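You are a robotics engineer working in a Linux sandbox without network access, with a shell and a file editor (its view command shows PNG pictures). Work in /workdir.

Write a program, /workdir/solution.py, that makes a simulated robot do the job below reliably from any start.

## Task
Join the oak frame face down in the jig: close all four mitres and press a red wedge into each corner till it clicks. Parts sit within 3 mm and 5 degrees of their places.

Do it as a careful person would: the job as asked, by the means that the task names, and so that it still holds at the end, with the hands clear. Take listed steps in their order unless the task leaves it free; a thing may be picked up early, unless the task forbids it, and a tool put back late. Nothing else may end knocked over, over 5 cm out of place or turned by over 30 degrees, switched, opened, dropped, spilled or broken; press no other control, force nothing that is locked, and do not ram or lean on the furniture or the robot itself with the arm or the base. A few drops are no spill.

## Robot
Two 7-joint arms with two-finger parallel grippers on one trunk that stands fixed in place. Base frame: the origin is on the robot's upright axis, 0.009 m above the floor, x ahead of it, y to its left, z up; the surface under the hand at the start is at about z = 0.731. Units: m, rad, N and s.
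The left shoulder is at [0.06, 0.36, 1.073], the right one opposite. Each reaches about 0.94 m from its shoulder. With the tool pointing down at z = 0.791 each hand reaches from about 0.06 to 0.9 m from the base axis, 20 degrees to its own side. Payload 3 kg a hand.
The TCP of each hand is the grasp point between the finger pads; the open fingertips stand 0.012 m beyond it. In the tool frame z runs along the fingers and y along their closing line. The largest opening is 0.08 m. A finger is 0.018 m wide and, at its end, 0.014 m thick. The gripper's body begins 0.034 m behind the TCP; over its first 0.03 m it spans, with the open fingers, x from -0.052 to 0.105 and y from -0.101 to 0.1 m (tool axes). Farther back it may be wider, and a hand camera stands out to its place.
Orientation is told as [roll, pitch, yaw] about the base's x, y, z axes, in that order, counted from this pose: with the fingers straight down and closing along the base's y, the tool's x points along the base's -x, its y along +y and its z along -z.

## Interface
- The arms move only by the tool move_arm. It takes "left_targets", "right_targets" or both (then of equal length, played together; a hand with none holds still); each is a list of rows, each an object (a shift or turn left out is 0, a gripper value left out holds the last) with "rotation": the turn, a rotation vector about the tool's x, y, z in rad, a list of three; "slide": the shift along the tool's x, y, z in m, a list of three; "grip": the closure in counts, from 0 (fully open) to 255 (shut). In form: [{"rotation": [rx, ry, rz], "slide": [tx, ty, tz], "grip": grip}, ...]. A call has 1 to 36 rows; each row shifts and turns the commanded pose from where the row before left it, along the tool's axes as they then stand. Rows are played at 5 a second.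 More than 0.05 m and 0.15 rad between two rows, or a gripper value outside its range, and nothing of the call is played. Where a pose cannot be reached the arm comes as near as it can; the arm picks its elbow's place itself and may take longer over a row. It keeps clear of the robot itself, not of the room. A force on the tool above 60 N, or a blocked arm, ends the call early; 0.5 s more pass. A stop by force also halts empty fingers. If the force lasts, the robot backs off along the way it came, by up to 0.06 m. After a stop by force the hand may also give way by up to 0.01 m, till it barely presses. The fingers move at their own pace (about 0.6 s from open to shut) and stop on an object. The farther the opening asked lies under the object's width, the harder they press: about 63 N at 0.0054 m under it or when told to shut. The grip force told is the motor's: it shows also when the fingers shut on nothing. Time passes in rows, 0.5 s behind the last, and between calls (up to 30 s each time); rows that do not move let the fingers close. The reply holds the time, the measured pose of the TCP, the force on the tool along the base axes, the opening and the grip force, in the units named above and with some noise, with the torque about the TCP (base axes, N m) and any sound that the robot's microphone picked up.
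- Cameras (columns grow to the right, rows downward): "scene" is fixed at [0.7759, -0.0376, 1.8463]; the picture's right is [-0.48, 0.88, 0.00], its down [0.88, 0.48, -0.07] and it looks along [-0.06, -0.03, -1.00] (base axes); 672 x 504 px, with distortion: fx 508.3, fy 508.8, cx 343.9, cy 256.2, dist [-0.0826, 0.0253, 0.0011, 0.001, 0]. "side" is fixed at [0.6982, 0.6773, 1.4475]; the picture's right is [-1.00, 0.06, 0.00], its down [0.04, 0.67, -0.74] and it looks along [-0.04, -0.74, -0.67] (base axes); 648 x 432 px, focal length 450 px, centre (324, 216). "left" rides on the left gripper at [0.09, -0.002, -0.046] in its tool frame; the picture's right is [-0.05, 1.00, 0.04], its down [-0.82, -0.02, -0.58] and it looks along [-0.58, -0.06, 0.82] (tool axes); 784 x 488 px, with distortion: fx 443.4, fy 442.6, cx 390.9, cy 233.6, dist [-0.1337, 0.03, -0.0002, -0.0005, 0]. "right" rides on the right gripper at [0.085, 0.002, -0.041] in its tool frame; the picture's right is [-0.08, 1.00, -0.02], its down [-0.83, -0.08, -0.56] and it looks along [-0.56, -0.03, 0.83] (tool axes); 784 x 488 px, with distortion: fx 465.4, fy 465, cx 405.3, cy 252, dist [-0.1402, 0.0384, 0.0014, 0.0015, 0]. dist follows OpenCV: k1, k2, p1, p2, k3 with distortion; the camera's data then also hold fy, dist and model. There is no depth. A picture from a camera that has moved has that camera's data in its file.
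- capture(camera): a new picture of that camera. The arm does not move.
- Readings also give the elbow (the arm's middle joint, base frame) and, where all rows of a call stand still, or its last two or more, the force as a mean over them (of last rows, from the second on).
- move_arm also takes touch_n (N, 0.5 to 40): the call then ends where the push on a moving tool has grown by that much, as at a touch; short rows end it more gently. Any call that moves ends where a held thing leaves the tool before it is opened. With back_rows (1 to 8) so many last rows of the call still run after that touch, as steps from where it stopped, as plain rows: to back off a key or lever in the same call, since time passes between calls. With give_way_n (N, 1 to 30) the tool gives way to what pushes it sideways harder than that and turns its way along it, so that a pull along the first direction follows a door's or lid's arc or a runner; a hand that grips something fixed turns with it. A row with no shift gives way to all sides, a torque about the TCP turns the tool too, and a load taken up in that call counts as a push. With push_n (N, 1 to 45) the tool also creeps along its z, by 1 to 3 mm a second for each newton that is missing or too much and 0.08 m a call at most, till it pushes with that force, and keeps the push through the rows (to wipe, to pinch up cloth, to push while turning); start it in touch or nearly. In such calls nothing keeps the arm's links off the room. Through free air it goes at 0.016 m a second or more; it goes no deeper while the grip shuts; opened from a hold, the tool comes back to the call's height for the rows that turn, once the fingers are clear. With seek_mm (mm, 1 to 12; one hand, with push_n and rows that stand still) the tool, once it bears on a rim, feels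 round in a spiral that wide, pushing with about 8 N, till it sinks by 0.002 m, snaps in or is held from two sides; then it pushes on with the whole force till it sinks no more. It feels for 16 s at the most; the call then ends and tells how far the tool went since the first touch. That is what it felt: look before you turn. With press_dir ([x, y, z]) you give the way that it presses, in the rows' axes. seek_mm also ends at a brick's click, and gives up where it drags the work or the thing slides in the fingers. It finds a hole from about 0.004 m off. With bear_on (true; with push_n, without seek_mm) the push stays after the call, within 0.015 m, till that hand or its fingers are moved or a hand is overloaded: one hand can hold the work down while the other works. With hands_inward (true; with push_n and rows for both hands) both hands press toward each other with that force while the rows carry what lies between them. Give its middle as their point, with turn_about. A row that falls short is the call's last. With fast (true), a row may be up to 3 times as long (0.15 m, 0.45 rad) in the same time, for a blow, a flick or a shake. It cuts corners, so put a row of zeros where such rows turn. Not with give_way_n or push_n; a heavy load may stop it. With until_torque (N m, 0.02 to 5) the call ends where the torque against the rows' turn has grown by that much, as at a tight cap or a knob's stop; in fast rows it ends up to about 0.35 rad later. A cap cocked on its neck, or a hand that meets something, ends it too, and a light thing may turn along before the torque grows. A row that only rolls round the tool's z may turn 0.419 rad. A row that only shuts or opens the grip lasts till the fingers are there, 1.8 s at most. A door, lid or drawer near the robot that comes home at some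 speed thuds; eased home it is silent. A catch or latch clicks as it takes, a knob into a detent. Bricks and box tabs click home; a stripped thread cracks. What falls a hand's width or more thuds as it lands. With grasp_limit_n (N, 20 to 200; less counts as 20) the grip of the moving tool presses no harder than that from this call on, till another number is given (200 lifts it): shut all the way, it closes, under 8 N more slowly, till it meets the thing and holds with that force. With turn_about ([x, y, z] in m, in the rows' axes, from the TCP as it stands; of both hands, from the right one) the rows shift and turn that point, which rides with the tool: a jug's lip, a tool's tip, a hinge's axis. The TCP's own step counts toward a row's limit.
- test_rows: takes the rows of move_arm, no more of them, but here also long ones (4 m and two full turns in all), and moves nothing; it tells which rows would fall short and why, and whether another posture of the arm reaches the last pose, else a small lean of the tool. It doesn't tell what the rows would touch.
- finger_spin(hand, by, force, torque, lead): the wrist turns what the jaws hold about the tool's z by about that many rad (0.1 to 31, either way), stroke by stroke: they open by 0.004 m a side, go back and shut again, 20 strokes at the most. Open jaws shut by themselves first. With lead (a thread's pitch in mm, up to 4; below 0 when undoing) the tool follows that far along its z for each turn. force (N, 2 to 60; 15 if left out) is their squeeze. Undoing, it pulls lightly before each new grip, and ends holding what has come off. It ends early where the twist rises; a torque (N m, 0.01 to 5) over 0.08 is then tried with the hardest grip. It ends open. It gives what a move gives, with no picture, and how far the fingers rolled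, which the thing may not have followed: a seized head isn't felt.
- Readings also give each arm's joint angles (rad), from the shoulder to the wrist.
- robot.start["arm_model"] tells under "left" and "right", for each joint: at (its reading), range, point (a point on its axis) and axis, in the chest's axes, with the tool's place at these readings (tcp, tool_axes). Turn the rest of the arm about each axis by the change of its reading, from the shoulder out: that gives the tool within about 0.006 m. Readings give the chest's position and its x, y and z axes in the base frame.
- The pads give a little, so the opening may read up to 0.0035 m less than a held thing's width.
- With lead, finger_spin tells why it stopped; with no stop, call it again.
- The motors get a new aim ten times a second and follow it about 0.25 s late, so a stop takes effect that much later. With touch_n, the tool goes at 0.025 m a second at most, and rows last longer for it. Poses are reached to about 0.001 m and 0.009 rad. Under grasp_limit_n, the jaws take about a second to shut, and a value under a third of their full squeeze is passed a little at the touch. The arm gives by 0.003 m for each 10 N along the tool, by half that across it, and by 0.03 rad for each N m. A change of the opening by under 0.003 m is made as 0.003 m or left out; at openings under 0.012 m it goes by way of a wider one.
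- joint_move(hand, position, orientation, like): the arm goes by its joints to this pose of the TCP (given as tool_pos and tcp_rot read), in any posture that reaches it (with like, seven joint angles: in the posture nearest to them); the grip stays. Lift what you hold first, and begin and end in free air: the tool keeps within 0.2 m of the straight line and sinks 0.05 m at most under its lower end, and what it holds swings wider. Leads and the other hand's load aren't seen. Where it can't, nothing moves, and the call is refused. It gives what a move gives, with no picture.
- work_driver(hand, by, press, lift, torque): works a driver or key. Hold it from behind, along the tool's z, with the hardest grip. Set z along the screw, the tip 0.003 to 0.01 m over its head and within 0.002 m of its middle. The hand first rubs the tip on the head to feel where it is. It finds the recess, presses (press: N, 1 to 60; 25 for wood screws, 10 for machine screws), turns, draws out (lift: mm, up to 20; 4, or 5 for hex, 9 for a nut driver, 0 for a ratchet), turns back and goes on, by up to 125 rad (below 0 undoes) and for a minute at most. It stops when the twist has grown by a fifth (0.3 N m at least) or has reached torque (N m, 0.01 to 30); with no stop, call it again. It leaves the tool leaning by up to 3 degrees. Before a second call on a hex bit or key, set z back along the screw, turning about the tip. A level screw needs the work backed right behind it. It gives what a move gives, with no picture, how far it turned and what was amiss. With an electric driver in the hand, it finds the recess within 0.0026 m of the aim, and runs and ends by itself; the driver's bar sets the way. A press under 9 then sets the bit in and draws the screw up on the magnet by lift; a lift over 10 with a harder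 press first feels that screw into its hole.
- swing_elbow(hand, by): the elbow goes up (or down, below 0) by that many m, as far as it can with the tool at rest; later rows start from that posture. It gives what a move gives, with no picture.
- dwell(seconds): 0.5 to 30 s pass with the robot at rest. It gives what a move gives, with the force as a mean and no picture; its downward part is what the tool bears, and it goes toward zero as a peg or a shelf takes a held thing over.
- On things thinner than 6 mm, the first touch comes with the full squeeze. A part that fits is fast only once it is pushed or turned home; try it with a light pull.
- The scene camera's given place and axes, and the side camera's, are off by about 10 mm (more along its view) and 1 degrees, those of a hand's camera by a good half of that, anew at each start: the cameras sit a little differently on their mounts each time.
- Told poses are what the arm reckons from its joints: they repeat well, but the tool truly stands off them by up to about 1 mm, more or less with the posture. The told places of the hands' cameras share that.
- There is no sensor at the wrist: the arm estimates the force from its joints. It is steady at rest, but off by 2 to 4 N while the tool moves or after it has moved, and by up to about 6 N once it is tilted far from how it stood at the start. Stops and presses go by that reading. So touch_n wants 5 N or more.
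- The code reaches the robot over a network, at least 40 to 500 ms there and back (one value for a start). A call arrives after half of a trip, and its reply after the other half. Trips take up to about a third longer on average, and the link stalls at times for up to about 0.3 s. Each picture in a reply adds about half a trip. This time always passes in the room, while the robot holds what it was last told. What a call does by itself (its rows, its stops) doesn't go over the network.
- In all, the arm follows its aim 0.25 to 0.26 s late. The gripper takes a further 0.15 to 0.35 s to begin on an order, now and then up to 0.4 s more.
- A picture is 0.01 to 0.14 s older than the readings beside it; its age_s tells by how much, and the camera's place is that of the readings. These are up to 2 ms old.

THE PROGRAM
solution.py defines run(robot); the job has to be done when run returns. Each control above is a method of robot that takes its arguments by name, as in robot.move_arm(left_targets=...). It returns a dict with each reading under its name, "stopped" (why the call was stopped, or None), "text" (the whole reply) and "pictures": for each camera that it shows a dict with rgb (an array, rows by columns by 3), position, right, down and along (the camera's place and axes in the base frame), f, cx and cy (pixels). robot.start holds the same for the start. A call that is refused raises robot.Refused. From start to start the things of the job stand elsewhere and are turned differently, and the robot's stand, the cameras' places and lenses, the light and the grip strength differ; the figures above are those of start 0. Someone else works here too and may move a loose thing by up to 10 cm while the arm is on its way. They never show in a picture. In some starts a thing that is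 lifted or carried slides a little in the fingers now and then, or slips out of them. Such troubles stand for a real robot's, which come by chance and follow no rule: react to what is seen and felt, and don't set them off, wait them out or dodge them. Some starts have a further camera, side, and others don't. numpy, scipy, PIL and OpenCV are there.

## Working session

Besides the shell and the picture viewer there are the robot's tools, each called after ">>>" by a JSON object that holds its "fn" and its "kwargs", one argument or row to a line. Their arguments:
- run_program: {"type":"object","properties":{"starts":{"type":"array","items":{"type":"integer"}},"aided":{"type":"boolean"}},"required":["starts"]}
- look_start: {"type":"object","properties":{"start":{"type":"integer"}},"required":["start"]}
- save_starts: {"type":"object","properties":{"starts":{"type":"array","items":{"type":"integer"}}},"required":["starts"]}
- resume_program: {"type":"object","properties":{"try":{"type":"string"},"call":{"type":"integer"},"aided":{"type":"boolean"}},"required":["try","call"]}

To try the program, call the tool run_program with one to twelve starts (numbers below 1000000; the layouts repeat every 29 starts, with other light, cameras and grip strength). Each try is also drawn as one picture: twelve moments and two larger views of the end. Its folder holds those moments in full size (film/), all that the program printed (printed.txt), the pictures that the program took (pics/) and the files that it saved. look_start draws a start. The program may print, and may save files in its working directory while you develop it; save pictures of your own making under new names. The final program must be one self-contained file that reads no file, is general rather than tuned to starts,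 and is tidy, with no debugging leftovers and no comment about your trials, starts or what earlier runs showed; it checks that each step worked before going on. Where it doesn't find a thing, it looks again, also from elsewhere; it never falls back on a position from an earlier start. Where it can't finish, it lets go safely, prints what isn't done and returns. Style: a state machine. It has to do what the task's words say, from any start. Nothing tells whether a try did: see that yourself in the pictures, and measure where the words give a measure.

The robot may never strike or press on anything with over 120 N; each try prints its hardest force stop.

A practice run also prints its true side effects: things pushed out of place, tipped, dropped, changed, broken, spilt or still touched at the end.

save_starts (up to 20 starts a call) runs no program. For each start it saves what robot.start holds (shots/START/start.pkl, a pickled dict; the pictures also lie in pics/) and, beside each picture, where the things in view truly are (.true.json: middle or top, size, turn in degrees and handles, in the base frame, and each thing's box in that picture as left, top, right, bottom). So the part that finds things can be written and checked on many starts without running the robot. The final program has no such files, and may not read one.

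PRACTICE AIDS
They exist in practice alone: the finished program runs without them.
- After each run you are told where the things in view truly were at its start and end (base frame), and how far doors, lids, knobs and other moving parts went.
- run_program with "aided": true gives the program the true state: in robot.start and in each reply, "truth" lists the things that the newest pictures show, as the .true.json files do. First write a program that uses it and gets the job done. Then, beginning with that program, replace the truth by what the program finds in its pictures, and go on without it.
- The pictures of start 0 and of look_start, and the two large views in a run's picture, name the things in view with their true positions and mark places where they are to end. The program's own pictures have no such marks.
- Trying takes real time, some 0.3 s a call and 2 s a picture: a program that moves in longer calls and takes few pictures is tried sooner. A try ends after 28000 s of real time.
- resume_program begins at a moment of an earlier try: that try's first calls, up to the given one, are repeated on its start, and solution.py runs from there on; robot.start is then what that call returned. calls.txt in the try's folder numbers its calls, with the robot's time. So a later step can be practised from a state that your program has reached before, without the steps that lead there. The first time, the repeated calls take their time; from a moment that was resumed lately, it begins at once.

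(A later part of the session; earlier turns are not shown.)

```bash
cd /workdir && cat src/50_plan.py
```

```text
# ---------------------------------------------------------------- planning

BOARD = 10 * MM
RABBET_WALL = np.array([0, -3.5, 11]) * MM
# For each quarter turn of a side: the point between the top edges of the faces to be gripped, and their distance.
CRESTS = [(RABBET_WALL, 29 * MM), (-14 * MM * Y, 22 * MM), (-11 * MM * Z, 36 * MM), (7 * MM * Y, 22 * MM)]
FLIP = Pose(R=turn(X * np.pi))
ON_EDGE = [turn(axis * np.pi / 2) for axis in (X, -X, Y, -Y)]
WAYS_UP = [np.eye(3)], ON_EDGE, [FLIP.R]  # how a wedge may lie: upright, a quarter turn from it, a half turn
LEANS = np.radians([0, 10, -10, 20, -20, 28, -28, 36, 39, 42, 48])
FINGERTIPS = box(np.linspace(-9, 9, 13), np.linspace(-14, 14, 15), np.linspace(-8, 12, 21)) * MM


@lru_cache
def hand_points(gap, margin):
    """Points on the gripper's skin in tool axes, the fingers grown sideways by a margin."""
    wide, deep = np.linspace(-1, 1, 9), np.linspace(0, 1, 8)
    finger = np.vstack([box(wide * (9 * MM + margin), gap / 2 + deep * (14.5 * MM + margin), (TIP, 4 * MM, -4 * MM)),
                        box(wide * (11 * MM + margin), gap / 2 + deep * (25 * MM + margin), [-12 * MM])])
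    body = box((-0.026, 0, 0.026), np.linspace(-0.104, 0.104, 21), [-0.032])
    fittings = [box([x], wide * 0.05, [z]) for x, z in ((-0.055, -0.042), (0.06, -0.04), (0.09, -0.04), (0.108, -0.054))]
    return np.vstack([finger, finger * [1, -1, 1], body, *fittings])


def fingertips_at(point, R):
    """The tool pose that has the lowest edge of the shut fingertips at a point."""
    edge = -9 * MM * np.sign(round(R[2, 0], 3))
    return Pose(point - R @ [edge, 0, TIP], R)


def quarter_turns(side):
    """By how many quarter turns a side is rolled from face down, and by what angle more."""
    roll = np.arctan2(-side.pose.R[2, 1], side.pose.R[2, 2])
    quarters = round(roll / (np.pi / 2))
    return quarters, roll - quarters * np.pi / 2


def side_grips(side):
    """Ways to hold a side from above, as cost, tool pose in its frame and width. Best with an end in sight.
    A side that leans far may be taken askew; the jaws then pull it straight."""
    quarters, excess = quarter_turns(side)
    crest, width = CRESTS[quarters]
    for askew, yaw, lean, shift, depth in itertools.product(
            (0, 0.25 * np.sign(excess)) if abs(excess) > 0.27 else (0,), (0, np.pi),
            (0, 0.14, -0.14, 0.28, -0.28, 0.43, -0.43), np.array([0, 15, -15, 30, -30, 48, -48]) * MM, (11, 7.5)):
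        R = attitude(yaw) @ turn(Y * lean)
        tip = (attitude(yaw)[:, 0] * shift - Z * depth * MM) * side.scale + Z * 9 * MM * abs(np.sin(lean))
        cost = 12 * abs(askew) + 5 * abs(lean) + abs(side.shape.half[0] - 0.075 - shift) / 0.05 + (11 - depth) / 3
        stance = Pose(crest * side.scale, turn(X * (quarters * np.pi / 2 + askew)))
        yield cost, stance @ Pose(tip - TIP * R[:, 2], R), width * side.scale


def can_share(first, second):
    """Whether two grips can hold a side at once: back to back, and farther apart unless the hands face each other."""
    tips, palms = ((first(Z * z) - second(Z * z))[0] * np.sign(first.R[0, 0]) for z in (TIP, -0.05))
    facing = first.R[:, 2] @ second.R[:, 2] < -0.6
    return first.R[0, 0] * second.R[0, 0] < 0 and tips > 0.05 and palms > (0.04 if facing else 0.11)


def wedge_grips(wedge):
    """Ways to hold a wedge by two upright faces, as cost, tool pose in its frame and width. Best by its ends."""
    down = -wedge.pose.R[2]
    for closing in (X, -X, Y, -Y, Z, -Z):
        if abs(closing @ down) > 0.3:
            continue
        along = unit(down - closing * (closing @ down))
        shifts = (0, 4, -4, 12.5, -12.5) if closing[1] and abs(down[2]) > 0.95 else (0, 4, -4)
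        for lean, short, shift in itertools.product(np.radians([0, 10, -10, 20, -20, 28, -28, 38, 46]),
                                                    (-1.3, 0, 1.5, 3.2), shifts):
            if lean and abs(shift) > 4:
                continue
            R = np.column_stack([np.cross(closing, along), closing, along]) @ turn(Y * lean)
            cost = 5 * abs(lean) + (short + 1.3) ** 2 / 6 + abs(shift) / 5 + 1 - abs(closing[0])
            yield cost, Pose(R @ [shift * MM, 0, -short * MM - TIP], R), 2 * abs(closing) @ wedge.half


def landings(part, pose, tilts=()):
    """Where to let go of a part so that it comes to lie at a pose, as cost and pose. Tilted, it settles by itself."""
    twins = [Pose(R=turn(Z * yaw)) for yaw in ((0, np.pi) if part.shape is WEDGE else (0,))]
    up, ways = pose.R[2].round(), []
    for tilt in (0 * X, *(tilt for tilt in tilts if not tilt @ up)):
        edge = part.half * (np.cross(unit(tilt), up) - up)
        ways += [(8 * np.sqrt(norm(tilt)), pose @ Pose(edge, turn(tilt)) @ Pose(-edge) @ twin) for twin in twins]
    return ways


class Ground:
    """The table's height and a map of where it is bare; anywhere else a board may lie on it."""

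    CELL = 1.5 * MM

    def __init__(self, height):
        self.height = height
        self.points = lattice(np.arange(0.2, 1.15, self.CELL), np.arange(-0.75, 0.75, self.CELL), [height + BOARD])[:, :, 0]
        self.votes = np.zeros(self.points.shape[:2])

    def add(self, view):
        colour, seen = view.from_above(self.points)
        wooden = np.sign(cv2.medianBlur(warmth(colour), 5) - view.arm.wood)
        self.votes += seen * wooden / norm(self.points - view.pose.p) ** 4

    def holds(self, points):
        cells = np.round((points[:, :2] - self.points[0, 0, :2]) / self.CELL).astype(int)
        covered = self.votes[tuple(np.clip(cells, 0, np.array(self.votes.shape) - 1).T)] <= 0
        return points[:, 2] < self.height + np.where(covered, BOARD, MM)


@dataclass(eq=False)
class Place:
    """Where a part belongs in the jig, the part that is there, whether it is home, and the tries to settle it."""
    shape: Shape
    middle: tuple
    yaw: float
    part: Thing = None
    home: bool = False
    tries: int = 0

    @property
    def upside_down(self):
        return self.part.pose.R[2, 2] < 0

    def pose(self, jig):
        return jig.pose @ Pose(np.array(self.middle) * MM * jig.scale, turn(Z * self.yaw))


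@dataclass
class Carry:
    """A plan: an arm takes a part with a grip, its fingers at these gaps before and after, and brings it to a goal.
    A goal in the air comes with the other arm's onward plan."""
    arm: Arm
    part: Thing
    grip: Pose
    width: float
    gaps: tuple
    goal: Pose
    onward: "Carry" = None


class Bench:
    """What is known of the table, the jig and the parts, and the ways in which the arms can get at them."""

    def __init__(self, arms, ground):
        self.arms, self.ground, self.jig = arms, ground, None
        self.seats = [Place(LONG, (0, -67, 11), 0), Place(LONG, (0, 67, 11), np.pi),
                      Place(SHORT, (92, 0, 11), np.pi / 2), Place(SHORT, (-92, 0, 11), -np.pi / 2)]
        self.pockets = [Place(WEDGE, (95 * x, 70 * y, 22), heading([x, -y])) for x in (1, -1) for y in (1, -1)]
        self.loose, self.laid_wedges, self.tried_grips = [], [], []

    def others(self, part=None):
        seated = [seat.part for seat in self.seats if seat.part]
        return [thing for thing in (self.jig, *self.loose, *seated) if thing is not part]

    def wedges(self):
        return [part for part in self.loose if part.shape is WEDGE] + [pocket.part for pocket in self.pockets if pocket.part]

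    def move_jig(self, jig):
        """Take a new measurement of the jig; what lies in it goes with it."""
        for place in self.seats + self.pockets:
            place.part = place.part and place.part.at(jig.pose @ self.jig.pose.inverse() @ place.part.pose)
        self.jig = jig

    def pocket_of(self, part):
        """The pocket in a closed mitre that a part has entered, or None."""
        for pocket in self.pockets if part.shape is WEDGE else ():
            mouth = pocket.pose(self.jig).p
            entered = norm((part.pose.p - mouth)[:2]) < 3 * MM and 1.5 * MM < mouth[2] - part.foot < 0.017
            if entered and all(seat.part for seat in self.next_to(pocket)):
                return pocket
        return None

    def next_to(self, place):
        """The two pockets at a seat's ends, or the two seats that meet at a pocket."""
        return [other for other in (self.seats if place in self.pockets else self.pockets)
                if np.dot(place.middle[:2], other.middle[:2]) > 0]

    def locked(self, seat):
        return any(pocket.home for pocket in self.next_to(seat))

    def distance(self, point):
        return min(norm(point - arm.shoulder) for arm in self.arms)

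    def riders(self, thing):
        """The loose parts that lie on a thing."""
        return [part for part in self.loose if part.foot > thing.foot + 4 * MM and thing.holds(part.edges - Z * 5 * MM).any()]

    def oriented(self, wedge):
        """A wedge looks the same either way up: take it to lie as it was laid there, or else the way that is handiest."""
        handiest = Z - 0.2 * unit(wedge.pose.p)
        top = next((pose.R[:, 2] for pose in reversed(self.laid_wedges) if norm(pose.p - wedge.pose.p) < 0.02), handiest)
        return wedge if wedge.pose.R[:, 2] @ top > 0 else wedge.at(wedge.pose @ FLIP)

    def missing(self, *shapes):
        """Whether a part of one of these shapes has still to be found."""
        empty = [place.shape for place in self.seats + self.pockets if not place.part]
        return any(empty.count(shape) > [part.shape for part in self.loose].count(shape) for shape in shapes)

    def free(self, points, part=None):
        return not any(thing.holds(points).any() for thing in (self.ground, *self.others(part)))

    def play(self, part, pose, grip, width):
        """The room that each finger has beside a part at a pose; 0 where the hand does not fit."""
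        for play in (5 * MM, 3.2 * MM, 2 * MM):
            points = (pose @ grip)(hand_points(width + 2 * play, play))
            if points[:, 2].min() > part.at(pose).foot + MM and self.free(points, part):
                return play
        return 0

    @staticmethod
    def strain(arm, tool, steepest=1.0):
        """How awkward a tool pose is for an arm; infinite out of reach, or if the tool leans more than that."""
        slack = arm.slack(tool) if -tool.R[2, 2] > np.cos(steepest) else -1
        return max(0, 1 - slack / 0.024) + 2 * max(0, -arm.side * tool.p[1]) if slack > 0 else np.inf

    def retries(self, tool):
        """How often a grip like this has been tried before."""
        return sum(norm(tool.p - old.p) < 0.01 and abs(tool.R[:, 1] @ old.R[:, 1]) > 0.9 for old in self.tried_grips)

    def holds_on(self, part):
        """The ways to take hold of a part where it lies, the best grips first, as cost, arm, grip, width and play."""
        grips = wedge_grips(part) if part.shape is WEDGE else side_grips(part)
        for cost, grip, width in sorted(grips, key=lambda grip: grip[0]):
            able = [arm for arm in self.arms if self.strain(arm, part.pose @ grip) < np.inf]
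            if able and (play := self.play(part, part.pose, grip, width)):
                yield from ((cost, arm, grip, width, play) for arm in able)

    def can_lift(self, part):
        return any(self.holds_on(part))

    def plan_carry(self, part, holds, goals, steepest=1.0):
        """The easiest way to bring a part to one of the goals, with the tool leaning no more than that; or None."""
        least, plan = np.inf, None
        for cost, arm, grip, width, before in itertools.takewhile(lambda hold: hold[0] < least, holds):
            tool = part.pose @ grip
            cost += 3 * self.retries(tool) + self.strain(arm, tool, steepest) + 7 * MM / before - 1.4
            for extra, goal in goals if cost < least else ():
                total = cost + extra + self.strain(arm, goal @ grip, steepest)
                after = self.play(part, goal, grip, width) if total < least else 0
                if after and (total := total + 7 * MM / after - 1.4) < least:
                    least, plan = total, Carry(arm, part, grip, width, (width + 2 * before, width + 2 * after), goal)
        return plan

    def plan_fit(self, part, place):
        """A way to bring a part to its place. A wedge is only started in its pocket; a far side may be rolled in."""
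        pose = place.pose(self.jig)
        if part.shape is WEDGE:
            started = pose.moved(Z * (part.half[2] - 3.5 * MM))
            return self.plan_carry(part, self.holds_on(part), landings(part, started), steepest=0.52)
        if self.free(part.at(pose.moved(Z * 3 * MM)).place(part.shape.points * [0.9, 0.8, 1]), part):
            tilts = [-X * tilt for tilt in (0.06, 0.12, 0.2, 0.28)]
            return self.plan_carry(part, self.holds_on(part), landings(part, pose, tilts))
        return None

    def spare_poses(self, part, count=32):
        """Poses on the bare table with room round them for a part, those between the arms first."""
        spots = box(self.jig.pose.p[0] + np.arange(-0.27, 0.1, 0.03), np.arange(-0.39, 0.4, 0.03), [self.ground.height])
        wide = np.maximum(part.half + 0.025, 0.045)
        area = box(np.arange(-wide[0], wide[0], 6 * MM), np.arange(-wide[1], wide[1], 6 * MM), [3 * MM])
        body = box(*[np.linspace(-0.11, 0.11, 15)] * 2, [0.02]) if part.shape is WEDGE else area[:0]
        spots = sorted(spots, key=lambda spot: norm(spot[:2] - (0.5, 0)) + 0.25 * (not self.free(spot + body, part)))
        poses = (Pose(spot, turn(Z * yaw)) for spot in spots for yaw in np.radians([90, -90, 0, 180, 45, -45, 135, -135]))
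        roomy = (pose for pose in poses if pose(area)[:, 0].min() > self.jig.pose.p[0] - 0.3 and self.free(pose(area), part))
        return list(itertools.islice(roomy, count))

    def plan_aside(self, part, place):
        """A way to lay a part on the bare table such that it can go on to a place."""
        if part.shape is WEDGE:
            return self.plan_righting(part, WAYS_UP)
        quarters, _ = quarter_turns(part)
        if quarters and (plan := self.plan_turning(part)):
            return plan
        holds, R = list(self.holds_on(part)), turn(-X * quarters * np.pi / 2)
        onward = (self.plan_turning,) if quarters else (self.plan_fit, place)
        for spot in self.spare_poses(part) if holds else ():
            pose = spot @ Pose(Z * (abs(R[2]) @ part.half), R)
            plan = self.plan_carry(part, holds, landings(part, pose))
            if plan and (place.shape is not part.shape or self.when_at(part, pose, *onward)):
                return plan
        return None

    def plan_turning(self, side):
        """A way to turn a side face down: one hand holds it out, the other takes it over and lays it aside."""
        goals = [(0.02 * rank, spot.moved(Z * side.half[2])) for rank, spot in enumerate(self.spare_poses(side))]
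        seconds = sorted(side_grips(side.at(Pose())), key=lambda grip: grip[0])
        holds = sorted(self.holds_on(side), key=lambda hold: (self.retries(side.pose @ hold[2]), hold[0] + 7 * MM / hold[4]))
        for (_, giver, grip, width, play), (_, second, second_width) in itertools.product(holds, seconds):
            taker = next(arm for arm in self.arms if arm is not giver)
            if can_share(grip, second) and (meeting := self.meeting_pose((giver, grip), (taker, second))):
                if onward := self.when_at(side, meeting, self.plan_carry, [(0, taker, second, second_width, 5 * MM)], goals, 2):
                    return Carry(giver, side, grip, width, (width + 2 * play, width + 0.02), meeting, onward)
        return None

    def meeting_pose(self, *holds):
        """A pose between the arms at which they can hold a part together with these grips; or None."""
        middle = [max(0.5, self.jig.pose.p[0] - 0.16), 0, self.ground.height + 0.17]
        across = unit(sum(-arm.side * grip.R[:, 2] for arm, grip in holds))
        along = unit(X - across * across[0])
        for spin in np.radians([0, 180, 30, -30, 150, -150, 60, -60, 120, -120, 90, -90]):
            pose = Pose(middle, turn(Y * spin) @ [along, across, np.cross(along, across)])
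            if all(arm.slack(pose @ grip) > 0.03 and (pose @ grip).R[2, 2] < 0.3 for arm, grip in holds):
                return pose
        return None

    def plan_righting(self, wedge, ways_up):
        """A way to lay a wedge on the bare table: upright, or else such that it can be tipped nearer to upright."""
        holds = list(self.holds_on(wedge))
        spots = self.spare_poses(wedge) if holds else ()
        tilts = [axis * tilt for axis in (X, -X, Y, -Y) for tilt in (0.2, 0.4)]
        for rank, attitudes in enumerate(ways_up):
            for spot, R in itertools.product(spots, [R for R in attitudes if R[2] @ wedge.pose.R[2] > -0.3]):
                pose = spot @ Pose(Z * (abs(R[2]) @ wedge.half), R)
                plan = self.plan_carry(wedge, holds, landings(wedge, pose, () if abs(R[2, 0]) > 0.5 else tilts))
                if plan and (rank == 0 or self.when_at(wedge, pose, self.plan_righting, ways_up[:rank])):
                    return plan
        return None

    @staticmethod
    def when_at(part, pose, question, *details):
        """The answer to a question about a part, were it at another pose."""
        true_pose, part.pose = part.pose, pose
        answer = question(part, *details)
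        part.pose = true_pose
        return answer

    def plan_touch(self, part, *points):
        """An arm and its poses that put the shut fingertips on these points of a part's upper face; or None."""
        arms = sorted(self.arms, key=lambda arm: norm(points[0] - arm.aim.p))
        for lean, arm in itertools.product(LEANS, arms):
            for yaw in yaw_and_lean(arm.aim.R)[0] + np.array(sorted(range(-11, 13), key=abs)) * np.pi / 12:
                poses = [fingertips_at(point, attitude(yaw) @ turn(Y * lean)) for point in points]
                if all(arm.slack(pose) > 4 * MM and self.free(pose(hand_points(0, 2 * MM)) + Z * 2 * MM, part)
                       for pose in poses):
                    return arm, poses
        return None

    def plan_push(self, part, shift, offset=np.zeros(3)):
        """An arm and its two poses that push a part by a shift, or a good stretch of it, with the shut fingertips."""
        way, square = unit(shift), np.radians([0, 180, 90, -90])
        marks = np.linspace(-4 * MM, norm(shift), 3 + int(norm(shift) / 0.008))
        for askew, height, lean, yaw in itertools.product((0, 0.25, -0.25, 0.5, -0.5), (0, 0.4 * part.half[2]), LEANS, square):
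            inside = fingertips_at(part.pose.p + offset + Z * height, attitude(heading(way) + yaw + askew) @ turn(Y * lean))
            back = 0.128
            for step in 0.064 / 2 ** np.arange(10):
                back += step if part.holds(inside(FINGERTIPS) - way * back).any() else -step
            for arm in self.arms:
                poses = list(itertools.takewhile(
                    lambda pose: arm.slack(pose, 0.14) > -5 * MM and self.free(pose(hand_points(0, 2 * MM)), part),
                    (inside.moved(way * (mark - back)) for mark in marks)))
                if poses and marks[len(poses) - 1] >= min(marks[-1], 0.012):
                    return arm, poses[0], poses[-1]
        return None

    def plan_shove(self, part):
        """A push that brings a part that cannot be gripped to where it can; or None."""
        turns = np.radians([90, -90, 0, 180, 60, -60, 120, -120, 30, -30, 150, -150])
        for share, bearing, distance in itertools.product((0, 0.5, -0.5), turns, (0.02, 0.04, 0.06, 0.09, 0.12, 0.16)):
            way, across, _ = turn(Z * (heading(part.pose.R[:, 0]) + bearing)).T
            clear = all(self.free(part.edges + Z * 3 * MM + way * t * distance, part) for t in np.linspace(0.2, 1.2, 12))
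            if clear and self.when_at(part, part.pose.moved(way * 0.8 * distance), self.can_lift):
                if push := self.plan_push(part, way * distance, across * share * np.ptp(part.corners @ across) / 2):
                    return push
        return None
```

```bash
cd /workdir && sed -n 1,330p src/60_job.py
```

```text
# ---------------------------------------------------------------- the job

ROUGH_TABLE = 0.74
HEADROOM = 0.062
HOVER = 0.055
MOST_SETBACKS, MOST_SEARCHES, MOST_STEPS = 16, 4, 70
CALIBRATION_VIEWS = [(-2.3, 0, 0.2), (-1.6, 0.3, 0.3), (-0.8, 0.6, 0.28), (-0.8, 0, 0.19), (0, 0.3, 0.34),
                     (0.8, 0.6, 0.19), (0.8, 0, 0.28), (1.6, 0.4, 0.3), (2.3, 0, 0.2)]  # roll, tilt, distance
PRESSES = (15, 24, 31, 37, 42, 47, 52, 56, 60, 66)
LOOKOUTS = [(0.04, 0.28), (0.18, 0.32), (-0.14, 0.32), (-0.16, 0.05), (0.16, 0.05), (0.04, 0.45)]  # from the jig


class Job:
    """The state machine. A state is a method that does one step, checks it and returns the next state."""

    def __init__(self, robot):
        self.robot = robot
        self.arms = [Arm(robot, "left"), Arm(robot, "right")]
        self.table = ROUGH_TABLE
        self.bench = self.rough_jig = self.focus = None
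        self.place = self.mouth = self.carry = self.push = None
        self.holding = False
        self.setbacks = self.searches = self.steps = 0

    def run(self):
        state = self.find_jig
        while state:
            log("==", state.__name__)  # DEV
            try:
                state = state()
            except (Setback, self.robot.Refused) as trouble:
                print(f"{state.__name__}: {trouble}")
                log("!!", trouble)  # DEV
                self.setbacks += 1
                state = None if state == self.leave else self.recover if self.setbacks < MOST_SETBACKS else self.leave
        undone = self.undone()
        print("Not done: " + "; ".join(undone) if undone else "The frame is joined and all four wedges are home.")

    def undone(self):
        if not self.bench:
            return ["the jig was not found, so nothing was joined"]
        return [f"the {place.shape.name} at {place.middle[:2]} mm in the jig"
                for place in self.bench.seats + self.bench.pockets if not place.home]

    # ---- moving and looking

    def go(self, arm, goal):
        """Bring a hand to a pose or above it, with the other arm out of the way."""
        for other in self.arms:
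            if other is not arm:
                self.cross(other, other.rest)
        self.cross(arm, goal)

    def cross(self, arm, goal):
        """Travel just high enough for the hand and its load to clear what lies on the table."""
        points = hand_points(OPEN, 0)
        if self.holding and arm is self.carry.arm:
            points = np.vstack([points, self.carry.part.at(self.carry.grip.inverse()).corners])
        level = self.table + HEADROOM - min((points @ pose.R[2]).min() for pose in [arm.aim, *arm.path(goal, 0.05, 0.2)])
        if arm.aim.p[2] < level - 2 * MM and not arm.move(arm.aim.moved(Z * (level - arm.aim.p[2]))):
            raise Setback(f"the {arm.name} hand could not rise")
        arm.travel(goal.moved(Z * max(0, level - goal.p[2])))

    def look_at(self, target, distance, base=0.0, along=None, arms=None):
        """Pictures of a target from above: one, or two from places a base apart. None if no hand gets there."""
        def awkwardness(choice):
            arm, pose = choice
            camera = pose.R @ arm.mount.R
            askew = 0 if along is None else 1 - abs(camera[:, 0] @ along)
            roll = abs(arm.posture(pose)[2] - arm.posture(arm.aim)[2])
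            return 2 * np.arccos(-camera[2, 2]) + 2 * askew + 0.15 * roll + norm(pose.p - arm.aim.p)

        choices = [(arm, arm.viewpoint(target, distance, yaw, tilt)) for arm in arms or self.arms
                   for yaw in np.arange(16) * np.pi / 8 for tilt in (-0.1, 0.2, 0.5, 0.8)]
        for arm, pose in sorted(choices, key=awkwardness):
            step = pose.R @ arm.mount.R @ [0.45, 0.22, 0] * base
            poses = [pose.moved(step), pose.moved(-step)] if base else [pose]
            if all(arm.slack(pose) > 0.012 and pose.p[2] > self.table + HEADROOM + TIP for pose in poses):
                return [self.look_from(arm, pose) for pose in poses]
        return []

    def look_from(self, arm, pose):
        self.go(arm, pose)
        view = arm.look()
        if self.bench:
            self.bench.ground.add(view)
        return view

    def lower(self, arm, *poses):
        """Come down through poses, the last part of the way by touch. Gives how far above the last one it ended."""
        if not arm.move(Pose([*poses[0].p[:2], poses[-1].p[2] + 0.026], poses[0].R)):
            raise Setback(f"the {arm.name} hand stopped on its way down")
        arm.move(*poses, step=2.5 * MM, touch_n=8)
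        log("   lowered", (arm.tool.p - poses[-1].p) * 1000, np.degrees(rotvec(arm.tool.R @ poses[-1].R.T)))  # DEV
        return arm.tool.p[2] - poses[-1].p[2]

    def take_hold(self, carry, tool):
        """Shut the fingers on a part, for which they were to be at a tool pose."""
        arm, closing = carry.arm, carry.grip.R[:, 1]
        carry.grip = carry.grip.moved(carry.grip.R @ (tool.local(arm.tool.p) * (X + Z)), np.cross(closing, nearest_axis(closing)))
        arm.grip(0)
        if not -4.5 * MM < arm.gap - carry.width < 1.5 * MM:
            arm.grip(max(carry.gaps[0], arm.gap + 5 * MM))
            arm.move(arm.aim @ Pose(-Z * 0.03), step=0.01)
            raise Setback(f"the fingers missed the {carry.part.shape.name}")
        self.carry, self.holding = carry, True

    def ease_out(self):
        arm = self.carry.arm
        arm.move(arm.aim.moved(Z * 0.024), step=2.5 * MM, touch_n=15)

    def let_go(self):
        arm = self.carry.arm
        arm.grip(self.carry.gaps[1])
        self.holding = False
        arm.move(arm.aim.moved(Z * 0.03), step=0.01)

    def point_at(self, part, *points):
        """Bring shut fingertips above the first of some points on a part. Gives the arm and its pose for each."""
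        touch = self.bench.plan_touch(part, *points)
        if not touch:
            raise Setback(f"no hand can press on the {part.shape.name}")
        arm, poses = touch
        if arm.aim.differs(poses[0], 0.06, 0.2):
            self.go(arm, poses[0])
        arm.move(poses[0].moved(Z * 0.022), gap=0, rest=2)
        return arm, *poses

    def press(self, part, point, forces):
        """Press on a part with one force after another, easing off any pull to the side. True if it clicked."""
        arm, pose = self.point_at(part, point)
        clicks, idle = arm.clicks, arm.force
        arm.move(pose.moved(-Z * 0.012), step=2 * MM, touch_n=8)
        for force in forces:
            if arm.clicks > clicks or not arm.move(arm.aim.moved((arm.force - idle - Z * force) * GIVE), step=1.5 * MM, rest=2):
                break
            log("   press", force, (arm.tool.p - pose.p) * 1000, arm.force - idle, arm.clicks - clicks)  # DEV
        arm.move(arm.tool, pose.moved(Z * 0.03), step=0.008)
        return arm.clicks > clicks

    def stands_proud(self, pocket):
        """Feel, lightly, whether the wedge in a pocket rests on its catch, a little above the wood beside it."""
        bench = self.bench
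        mouth = pocket.pose(bench.jig).p
        wall = min((seat.part.place(RABBET_WALL) for seat in bench.next_to(pocket)), key=bench.distance)
        arm, on_wood, on_wedge = self.point_at(pocket.part, mouth + unit(wall - mouth) * 0.032, mouth)
        clicks = arm.clicks
        arm.move(on_wood.moved(-Z * 0.012), step=2 * MM, touch_n=8)
        arm.move(arm.tool.moved(-Z * 2 * MM), rest=2)
        wood = arm.tool.p[2]
        arm.move(on_wood.moved(Z * 0.016), on_wedge.moved(Z * 0.016), step=0.01, rest=1)
        arm.move(Pose([*on_wedge.p[:2], wood - 1.3 * MM], on_wedge.R), step=1.5 * MM, rest=2, touch_n=10)
        height = arm.tool.p[2] - wood
        log("   proud %.1f wood %.1f" % (height * 1000, (wood - on_wood.p[2]) * 1000))  # DEV
        arm.move(on_wedge.moved(Z * 0.03), step=0.01)
        pocket.home = arm.clicks > clicks
        return height > 0.5 * MM

    def nudge(self, arm, start, end):
        """Push with the shut fingertips from one pose to another, stopping at anything that resists."""
        self.go(arm, start)
        arm.grip(0)
        if self.lower(arm, start) < 2 * MM:
            arm.move(end, step=2.5 * MM, touch_n=9)
            log("   nudged", (arm.tool.p - end.p) * 1000, (end.p - start.p) * 1000)  # DEV
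        back = arm.aim.moved(unit(start.p - end.p) * 3 * MM)
        arm.move(back, back.moved(Z * 0.04), step=0.01)

    # ---- measuring

    def parts_near(self, spot, along=None, arms=None):
        """From close by: the sides that lie along a line through a spot or, with no line, the wedge there."""
        scale = self.bench.jig.scale
        if along is None:
            views = self.look_at(spot, 0.17, 0.08, arms=arms) or self.look_at(spot, 0.26, 0.1, arms=arms)
            return [wedge] if views and (wedge := find_wedge(views, spot, scale)) else []
        views = self.look_at(spot, 0.27, 0.1, along, arms)
        sides = find_sides(views, self.table, np.clip(spot[2] - 0.014 - self.table, 0, 0.025), scale)
        sides = [side for side in sides if evidence(side) > 40
                 and np.mean([view.shows(view.project(side.edges)) for view in views]) > (0.7 if norm(side.pose.p - spot) < 0.025 else 0.9)]
        return sides + [wedge for side in sides for wedge in wedges_in(side)]

    def adopt(self, parts):
        """Take note of parts that are new: as loose, or as started in a pocket."""
        bench = self.bench
        for part in parts:
            part = bench.oriented(part) if part.shape is WEDGE else part
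            if pocket := bench.pocket_of(part):
                pocket.part = pocket.part or part
            elif not any(overlap(part, other) for other in bench.others(bench.jig)):
                log("   adopt", desc(part), terr(part))  # DEV
                bench.loose.append(part)

    def measure_jig(self, arms=None):
        """Fit the jig anew and see which of its seats have a side in them. Sides that a wedge locks stay as they are."""
        bench = self.bench
        views = self.look_at(bench.jig.pose.p, 0.32, 0.13, bench.jig.pose.R[:, 0], arms)
        if not views:
            raise Setback("no hand can look at the jig")
        jig = fit(bench.jig, views, spread(2, 2, 0.05, 1), bench.others(bench.jig))
        log("   jig", desc(jig), terr(jig))  # DEV
        if jig.support < 0.35:
            jig = find_jig(views, self.table, MM)
        if jig is None:
            self.rough_jig = None
            raise Setback("the jig is not where it was")
        bench.move_jig(jig)
        for seat in itertools.filterfalse(bench.locked, bench.seats):
            self.measure_seat(seat)

    def measure_seat(self, seat):
        """See in the jig's latest views whether a side is home in a seat, or nearly so."""
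        bench, views = self.bench, self.bench.jig.views
        due = Thing(seat.shape, seat.pose(bench.jig), bench.jig.scale)
        side = fit(due, views, spread(0.7, 0.3, 0.01, 0.4), bench.others(seat.part), search=False)
        askew = fit(due, views, spread(2, 4, 1.5, 1), bench.others(seat.part))
        gain = askew.support - side.support  # DEV
        side = askew if askew.support > side.support + 0.14 else side
        there, offsets = is_oak(side), side.corners - due.corners
        if there:  # DEV
            log("   seat", desc(side.at(due.pose.inverse() @ side.pose)), norm(offsets).max() * 1000, gain)  # DEV
        seat.home = there and norm(offsets).max() < 1.8 * MM
        near = there and norm(offsets).max() < 0.012 and (offsets @ due.pose.R[:, 1]).min() > -3 * MM
        seat.part = due if seat.home else side if near and seat.tries < 2 else None
        if seat.part:
            bench.loose = [part for part in bench.loose if not overlap(part, side)]
        for pocket in () if seat.part else bench.next_to(seat):
            pocket.part = None

    def measure_pocket(self, arm):
        """Fit the mouth of the pocket that is to be filled, from close by."""
        due = Thing(POCKET, self.place.pose(self.bench.jig), self.bench.jig.scale)
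        views = self.look_at(due.pose.p, 0.16, 0.08, arms=[arm])
        self.mouth = fit(due, views, spread(0.8, 0.5, 0.01, 0.5)) if views else due
        log("   pocket", desc(self.mouth.at(due.pose.inverse() @ self.mouth.pose)))  # DEV
        if self.mouth.support < 0.35:
            raise Setback("the pocket is not where it should be")

    def update_grip(self, view):
        """See whether the load has slid in the fingers, and allow for it."""
        carry = self.carry
        held, view = carry.part.at(carry.grip.inverse()), view.within(carry.arm.tool)
        seen = fit(held, [view], spread(3, 2, 3, 0.3) * [1, 0.1, 1, 0.1, 1, 1, 0])
        slid = held.at(held.pose.moved((seen.pose.p - held.pose.p) * (X + Z), rotvec(seen.pose.R @ held.pose.R.T) * Y))
        log("   held %.2f" % seen.support, (seen.pose.p - held.pose.p) * 1000, np.degrees(rotvec(seen.pose.R @ held.pose.R.T)), terr(held.at(carry.arm.tool @ held.pose), carry.arm.tool.R))  # DEV
        if seen.support > 0.3 and norm(slid.corners - held.corners).max() > 1.2 * MM:
            carry.grip = slid.pose.inverse()
            log("   SLID")  # DEV

    # ---- states

    def find_jig(self):
        """Find the jig roughly: with the fixed cameras, else with those on the hands."""
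        for arm in self.arms:
            self.cross(arm, arm.rest)
        fixed = (View(self.robot.capture(camera=name)["pictures"][name])
                 for name in ("scene", "side") if name in self.robot.start["pictures"])
        moving = (view for x, y in itertools.product((0.7, 0.55), (0, 0.2, -0.2))
                  for view in self.look_at(np.array([x, y, self.table]), 0.42, along=Y))
        for view in itertools.chain(fixed, moving) if self.setbacks % 2 == 0 else moving:
            if jig := find_jig([view], self.table, 1.5 * MM):
                self.rough_jig, self.focus = jig.pose, jig.pose.p
                return self.fit_jig if self.bench else self.calibrate
        raise Setback("the jig is not in sight")

    def calibrate(self):
        """Settle how the cameras sit on the hands, and the table's height."""
        views, heights = [], []
        for arm in self.arms:
            middle = np.append(self.focus[:2] + (-0.15 - 0.02 * (self.setbacks % 3), 0.1 * arm.side), self.table)
            yaw = heading(middle - arm.shoulder) - arm.side * np.pi / 4
            poses = [arm.viewpoint(middle, distance, yaw + roll, tilt) for roll, tilt, distance in CALIBRATION_VIEWS]
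            own = [self.look_from(arm, pose) for pose in poses if arm.slack(pose) > 0]
            arm.correction, arm.wood, height = calibrate(own, middle)
            views += own
            heights.append(height)
        self.table = np.mean(heights)
        self.bench = Bench(self.arms, Ground(self.table))
        for view in views:
            self.bench.ground.add(view)
        return self.fit_jig

    def fit_jig(self):
        """Measure the jig's place and size from close by."""
        views = self.look_at(np.append(self.rough_jig.p[:2], self.table), 0.35, 0.13, self.rough_jig.R[:, 0])
        jig = views and find_jig(views, self.table, MM)
        if not jig:
            self.rough_jig = None
            raise Setback("the jig is not where it seemed to be")
        log("   jig", desc(jig), terr(jig))  # DEV
        self.bench.move_jig(jig)
        return self.survey

    def survey(self):
        """Look over the table, starting where the last trouble was, till every part is accounted for."""
        bench, height = self.bench, self.table + 7 * MM + 0.012 * (self.searches == 2)
        drift = turn(Z * 2.4 * self.setbacks) @ X * 0.03
        around = [bench.jig.pose.p + drift + (x, y * side, 0) for x, y in LOOKOUTS for side in (-1, 1)]
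        for target in [self.focus] * (self.steps > 0) + around:
            for view in self.look_at(np.append(target[:2], height), 0.4, along=Y) if bench.missing(LONG, SHORT, WEDGE) else ():
                for side in find_sides([view], self.table, height - self.table, bench.jig.scale) if bench.missing(LONG, SHORT) else ():
                    known = any(overlap(side, other) for other in bench.others(bench.jig))
                    if bench.missing(LONG, SHORT) and not known and evidence(side) > (12 if self.steps else 30):
                        self.adopt(self.parts_near(side.pose.p, side.pose.R[:, 0]))
                for blob in red_blobs(view, height + 8 * MM):
                    ray = view.hit(middle_of(blob), self.table + np.linspace(0, 0.05, 12)[:, None])
                    known = any(norm(ray - wedge.pose.p).min() < 0.01 for wedge in bench.wedges())
                    if bench.missing(WEDGE) and not known:
                        self.adopt(self.parts_near(ray[4]))
        return self.choose

    def choose(self):
        """Decide on the next step. The sides come first. No wedge is pressed till all four rest on their catches,
        because one that is upside down sinks past its catch and only comes out with a side that is still free."""
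        bench = self.bench
        self.steps += 1
        if self.steps > MOST_STEPS:
            return self.leave
        for self.place in bench.seats:
            if self.place.part and not self.place.home:
                return self.settle_side
        seats = [seat for seat in bench.seats if not seat.part]
        if not seats and (state := self.choose_way_out()):
            return state
        places = seats or [pocket for pocket in bench.pockets if not pocket.part]
        if places and self.searches < MOST_SEARCHES:
            if state := self.choose_part(places):
                self.searches = 0
                return state
            self.searches += 1
```

```bash
cd /workdir && sed -n 330,600p src/60_job.py
```

```text
            self.searches += 1
            bench.loose.clear()
            raise Setback(f"no {places[0].shape.name} is in sight and within reach")
        for self.place in () if seats else sorted(bench.pockets, key=lambda pocket: pocket.tries):
            if self.place.part and not self.place.home and not self.place.upside_down and self.place.tries < 5:
                return self.press_wedge
        return self.check_frame

    def choose_way_out(self):
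        """Plan to lift out a side that carries an upside-down wedge with it, and as few others as may be."""
        bench = self.bench
        for seat in sorted(bench.seats, key=lambda seat: sum(bool(pocket.part) for pocket in bench.next_to(seat))):
            pockets = [pocket for pocket in bench.next_to(seat) if pocket.part]
            if any(pocket.upside_down for pocket in pockets) and not bench.locked(seat):
                if carry := bench.plan_aside(seat.part, seat):
                    bench.laid_wedges += [carry.goal @ seat.part.pose.inverse() @ pocket.part.pose for pocket in pockets]
                    bench.loose.append(seat.part)
                    seat.part, seat.home = None, False
                    self.carry, self.place = carry, None
                    return self.pick
        return None

    def choose_part(self, places):
        """Plan to fill one of the places, the farthest first; failing that, to bring a part into a better position."""
        bench = self.bench
        places.sort(key=lambda place: -bench.distance(place.pose(bench.jig).p))
        parts = sorted(bench.loose, key=lambda part: (norm(part.pose.p - self.focus) > 0.03, bench.distance(part.pose.p)))
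        pairs = [(part, place) for place in (places if any(seat.home for seat in bench.seats) else places[:1])
                 for part in parts if part.shape is place.shape and not bench.riders(part)]
        awkward = [rider for part in parts for rider in bench.riders(part)]
        awkward += [part for part in parts if part.shape is places[0].shape and part.pose.R[2, 2] < (0.7 if part.shape is WEDGE else 0.965)]
        on_jig = [(part, places[0]) for part in bench.riders(bench.jig)]
        for planner, candidates in ((bench.plan_aside, [(part, places[0]) for part in awkward]),
                                    (bench.plan_fit, pairs), (bench.plan_aside, pairs + on_jig)):
            for part, place in candidates:
                if carry := planner(part, place):
                    self.carry, self.place = carry, place if planner == bench.plan_fit else None
                    return self.sight_place if self.place else self.pick
        for part in dict(pairs + on_jig):
            if not bench.can_lift(part) and (push := bench.plan_shove(part)):
                self.push = push
                bench.loose.remove(part)
                return self.shove
        return None

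    def sight_place(self):
        """Measure the place with the hand that is to fill it, so that the hand's own errors cancel."""
        carry, before = self.carry, self.place.pose(self.bench.jig)
        if carry.part.shape is WEDGE:
            self.measure_pocket(carry.arm)
        elif self.bench.jig.views[0].arm is not carry.arm:
            self.measure_jig([carry.arm])
        carry.goal = before.inverse() @ carry.goal
        return self.pick if carry.part in self.bench.loose and not self.place.part else self.choose

    def pick(self):
        bench, carry = self.bench, self.carry
        arm, part = carry.arm, carry.part
        log("   plan", arm.name, desc(part), "grip", carry.grip.p * 1000, np.degrees(yaw_and_lean(carry.grip.R)[1]), np.array(carry.gaps) * 1000, desc(part.at(carry.goal)))  # DEV
        bench.loose.remove(part)
        self.focus = part.pose.p
        views = part.views
        if not views or views[0].arm is not arm:
            views = self.look_at(part.pose.p, 0.17 + part.half[0], 0.09, part.pose.R[:, 0], [arm]) or views
        self.go(arm, (part.pose @ carry.grip).moved(Z * HOVER))
        arm.grip(carry.gaps[0])
        view = arm.look()
        carry.part = part = fit(part, [*views, view], spread(1, 1.5, 0.1, 0.5, 0.3 * MM / part.half[0]), bench.others())
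        log("   hover %.2f" % fit(part, [view], spread(0.3, 0.3, 0.3, 0.3), bench.others(), search=False).support, desc(part), terr(part))  # DEV
        if fit(part, [view], spread(0.3, 0.3, 0.3, 0.3), bench.others(), search=False).support < 0.33:
            raise Setback(f"the {part.shape.name} is not where it was")
        tool = part.pose @ carry.grip
        bench.tried_grips.append(tool)
        if self.lower(arm, tool.moved(unit(Z - tool.R[:, 1] * tool.R[2, 1]) * 0.015), tool) > 1.5 * MM:
            raise Setback(f"the fingers met something beside the {part.shape.name}")
        self.take_hold(carry, tool)
        if carry.onward:
            return self.hand_over
        if self.place is None:
            return self.lay_aside
        return self.start_wedge if part.shape is WEDGE else self.lay_side

    def bring(self, pose):
        """Carry the load to above a pose and see how it lies in the fingers."""
        carry = self.carry
        self.go(carry.arm, (pose @ carry.grip).moved(Z * 0.045))
        self.focus = pose.p
        view = carry.arm.look()
        if carry.arm.gap < carry.width - 5 * MM:
            raise Setback(f"the {carry.part.shape.name} slipped from the fingers")
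        if carry.part.shape is not WEDGE:
            self.update_grip(view)
        else:  # DEV
            log("   heldw", terr(carry.part.at(carry.arm.tool @ carry.grip.inverse()), carry.arm.tool.R))  # DEV
        return view

    def lay_side(self):
        """Lower a side into its seat, a little outside of it while it passes its neighbours' mitres."""
        bench, carry, seat = self.bench, self.carry, self.place
        goal = seat.pose(bench.jig) @ carry.goal
        way = np.array([(0, -4, 17.5), (0, 0.4, 16), (0, 0.4, 7), (0, 0, 0)]) * MM * bench.jig.scale
        for shift in (0, 1, -1.5, 2):
            self.bring(goal)
            arm, tool = carry.arm, goal @ carry.grip
            if self.lower(arm, *(tool.moved(goal.R @ (offset + X * shift * MM)) for offset in way)) < 0.012:
                break
        else:
            raise Setback(f"the {seat.shape.name} does not go into its seat")
        arm.grip(min(carry.gaps[1], carry.width + 4 * MM + 0.016 * abs(goal.R[2, 1])))
        self.holding = False
        flat = seat.pose(bench.jig)
        pad = np.sort(flat.local(tool(box((-9 * MM, 9 * MM), (-arm.gap / 2, arm.gap / 2), [TIP])))[:, 1])[2]
        arm.move(tool, tool.moved(-flat.R[:, 1] * (pad - 11 * MM * bench.jig.scale + 0.5 * MM)), step=2.5 * MM, touch_n=8)
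        log("   pushed", (arm.tool.p - tool.p) @ flat.R * 1000, pad * 1000 - 11 * bench.jig.scale + 0.5)  # DEV
        clear = Pose(arm.aim.p + flat.R @ [0, 2.5 * MM, 2 * MM], tool.R)
        arm.move(clear, clear.moved(Z * 0.043), step=0.008, gap=carry.gaps[1])
        seat.tries = 0
        self.measure_jig([arm])
        if not seat.part:
            raise Setback(f"the {seat.shape.name} does not lie true in its seat")
        return self.choose

    def settle_side(self):
        """Bring home a side that is nearly in its seat: press down its high end, or push it out against the bars."""
        bench, seat, side = self.bench, self.place, self.place.part
        flat = seat.pose(bench.jig)
        high = max(side.place(RABBET_WALL - Y * 5 * MM + np.outer((-0.6, 0.6), X) * side.shape.half), key=lambda end: end[2])
        self.focus = side.pose.p
        seat.tries += 1
        if flat.local(high)[2] > side.half[2] + 1.5 * MM:
            self.press(side, high, (15, 15))
        elif push := bench.plan_push(side, -flat.R[:, 1] * (abs(flat.local(side.pose.p)[1]) + 0.7 * MM)):
            self.nudge(*push)
        self.measure_jig()
        return self.survey

    def start_wedge(self):
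        """Set a wedge into the mouth of its pocket; if it lands on the rim, feel round for the mouth."""
        carry, arm = self.carry, self.carry.arm
        view = self.bring(self.mouth.pose @ carry.goal)
        mouth = fit(self.mouth, [*self.mouth.views, view], spread(0.5, 0.5, 0.01, 0.3), search=False)
        log("   mouth %.2f" % fit(mouth, [view], spread(0.3, 0.3, 0.1, 0.3), search=False).support, (mouth.pose.p - self.mouth.pose.p) * 1000)  # DEV
        if fit(mouth, [view], spread(0.3, 0.3, 0.1, 0.3), search=False).support < 0.2:
            raise Setback("the pocket is not where it was")
        tool = mouth.pose @ carry.goal @ carry.grip
        if self.lower(arm, tool) > 1.2 * MM:
            arm.move(rest=3, push_n=8, seek_mm=4, press_dir=(-tool.R[2]).tolist())
            log("   SEEK", (arm.tool.p - tool.p) * 1000)  # DEV
        if arm.tool.p[2] > tool.p[2] + 1.8 * MM:
            raise Setback("the wedge does not go into its pocket")
        self.let_go()
        self.place.part, self.place.tries = carry.part.at(mouth.pose.moved(-Z * carry.part.half[2])), 0
        return self.feel_wedge

    def feel_wedge(self):
        """Check that a started wedge rests on its catch. One that lies deeper is tried at once."""
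        return self.choose if self.stands_proud(self.place) or self.place.home else self.press_wedge

    def press_wedge(self):
        """Press a started wedge down with the shut fingertips, harder each time, till it clicks."""
        pocket, wedge = self.place, self.place.part
        self.focus = pocket.pose(self.bench.jig).p
        pocket.home = self.press(wedge, self.focus, PRESSES if pocket.tries else PRESSES[:-2])
        pocket.tries += 1
        if pocket.home:
            return self.choose
        if not is_red(wedge, self.look_at(self.focus, 0.2, 0.08)):
            pocket.part = None
        elif not self.stands_proud(pocket) and not pocket.home:
            pocket.part = wedge.at(wedge.pose @ FLIP)
            self.bench.laid_wedges.append(pocket.part.pose)
        raise Setback("a wedge did not click")

    def hand_over(self):
        """Pass a side that lay on its edge or face up to the other hand, which takes it by its back."""
        carry, onward = self.carry, self.carry.onward
        giver, taker = carry.arm, onward.arm
        self.ease_out()
        self.bring(carry.goal)
        tool = giver.tool @ carry.grip.inverse() @ onward.grip
        near = tool @ Pose(-Z * 0.03)
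        self.cross(taker, near.moved(Y * taker.side * 0.16))
        if not taker.move(near, gap=onward.gaps[0], rest=2) or giver.gap < carry.width - 5 * MM:
            raise Setback("the hands could not meet")
        taker.move(tool, step=2.5 * MM, touch_n=8)
        log("   met", tool.local(taker.tool.p) * 1000)  # DEV
        onward.part = onward.part.at(onward.goal)
        self.take_hold(onward, tool)
        giver.grip(carry.gaps[1])
        clear = giver.aim @ Pose(-Z * 0.04)
        giver.move(clear, clear.moved(Y * giver.side * 0.16))
        return self.lay_aside

    def lay_aside(self):
        """Ease the load out from where it lies and put it down on the bare table, to be taken up anew."""
        carry = self.carry
        self.ease_out()
        self.bring(carry.goal)
        self.lower(carry.arm, carry.goal @ carry.grip)
        self.let_go()
        if carry.part.shape is WEDGE:
            self.bench.laid_wedges.append(carry.goal)
            self.adopt(self.parts_near(carry.goal.p))
        else:
            self.adopt(self.parts_near(carry.goal.p, carry.goal.R[:, 0]))
            self.measure_jig()
        return self.survey

    def shove(self):
        """Push a part that cannot be gripped into the open."""
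        self.focus = self.push[-1].p
        self.nudge(*self.push)
        self.setbacks += 1
        return self.survey

    def check_frame(self):
        """A last look: four sides in their seats and a wedge in each corner."""
        bench = self.bench
        self.measure_jig()
        for pocket in bench.pockets:
            pocket.home = pocket.home and (is_red(pocket.part, bench.jig.views)
                                           or is_red(pocket.part, self.look_at(pocket.part.pose.p, 0.2, 0.08)))
        for seat in filter(bench.locked, bench.seats):
            self.measure_seat(seat)
        return self.leave

    def recover(self):
        """Put back what is held, lift the hands, and take stock again."""
        if self.holding:
            carry, self.focus = self.carry, self.carry.arm.tool.p
            carry.arm.grip(0)
            if carry.arm.gap > 4 * MM:
                self.bring(carry.part.pose)
                self.lower(carry.arm, carry.part.pose @ carry.grip)
            carry.gaps = carry.gaps[::-1]
            self.let_go()
        if not (self.rough_jig and self.bench and self.bench.jig):
            return self.find_jig
        self.measure_jig()
        return self.survey

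    def leave(self):
        """Set down what is still held and take both hands away."""
        if self.holding:
            arm = self.carry.arm
            arm.move(Pose([*arm.aim.p[:2], self.table + TIP], arm.aim.R), step=3 * MM, touch_n=8)
            self.let_go()
        for arm in sorted(self.arms, key=lambda arm: arm.aim.p[2]):
            self.cross(arm, arm.rest)
        return None


def run(robot):
    Job(robot).run()
```

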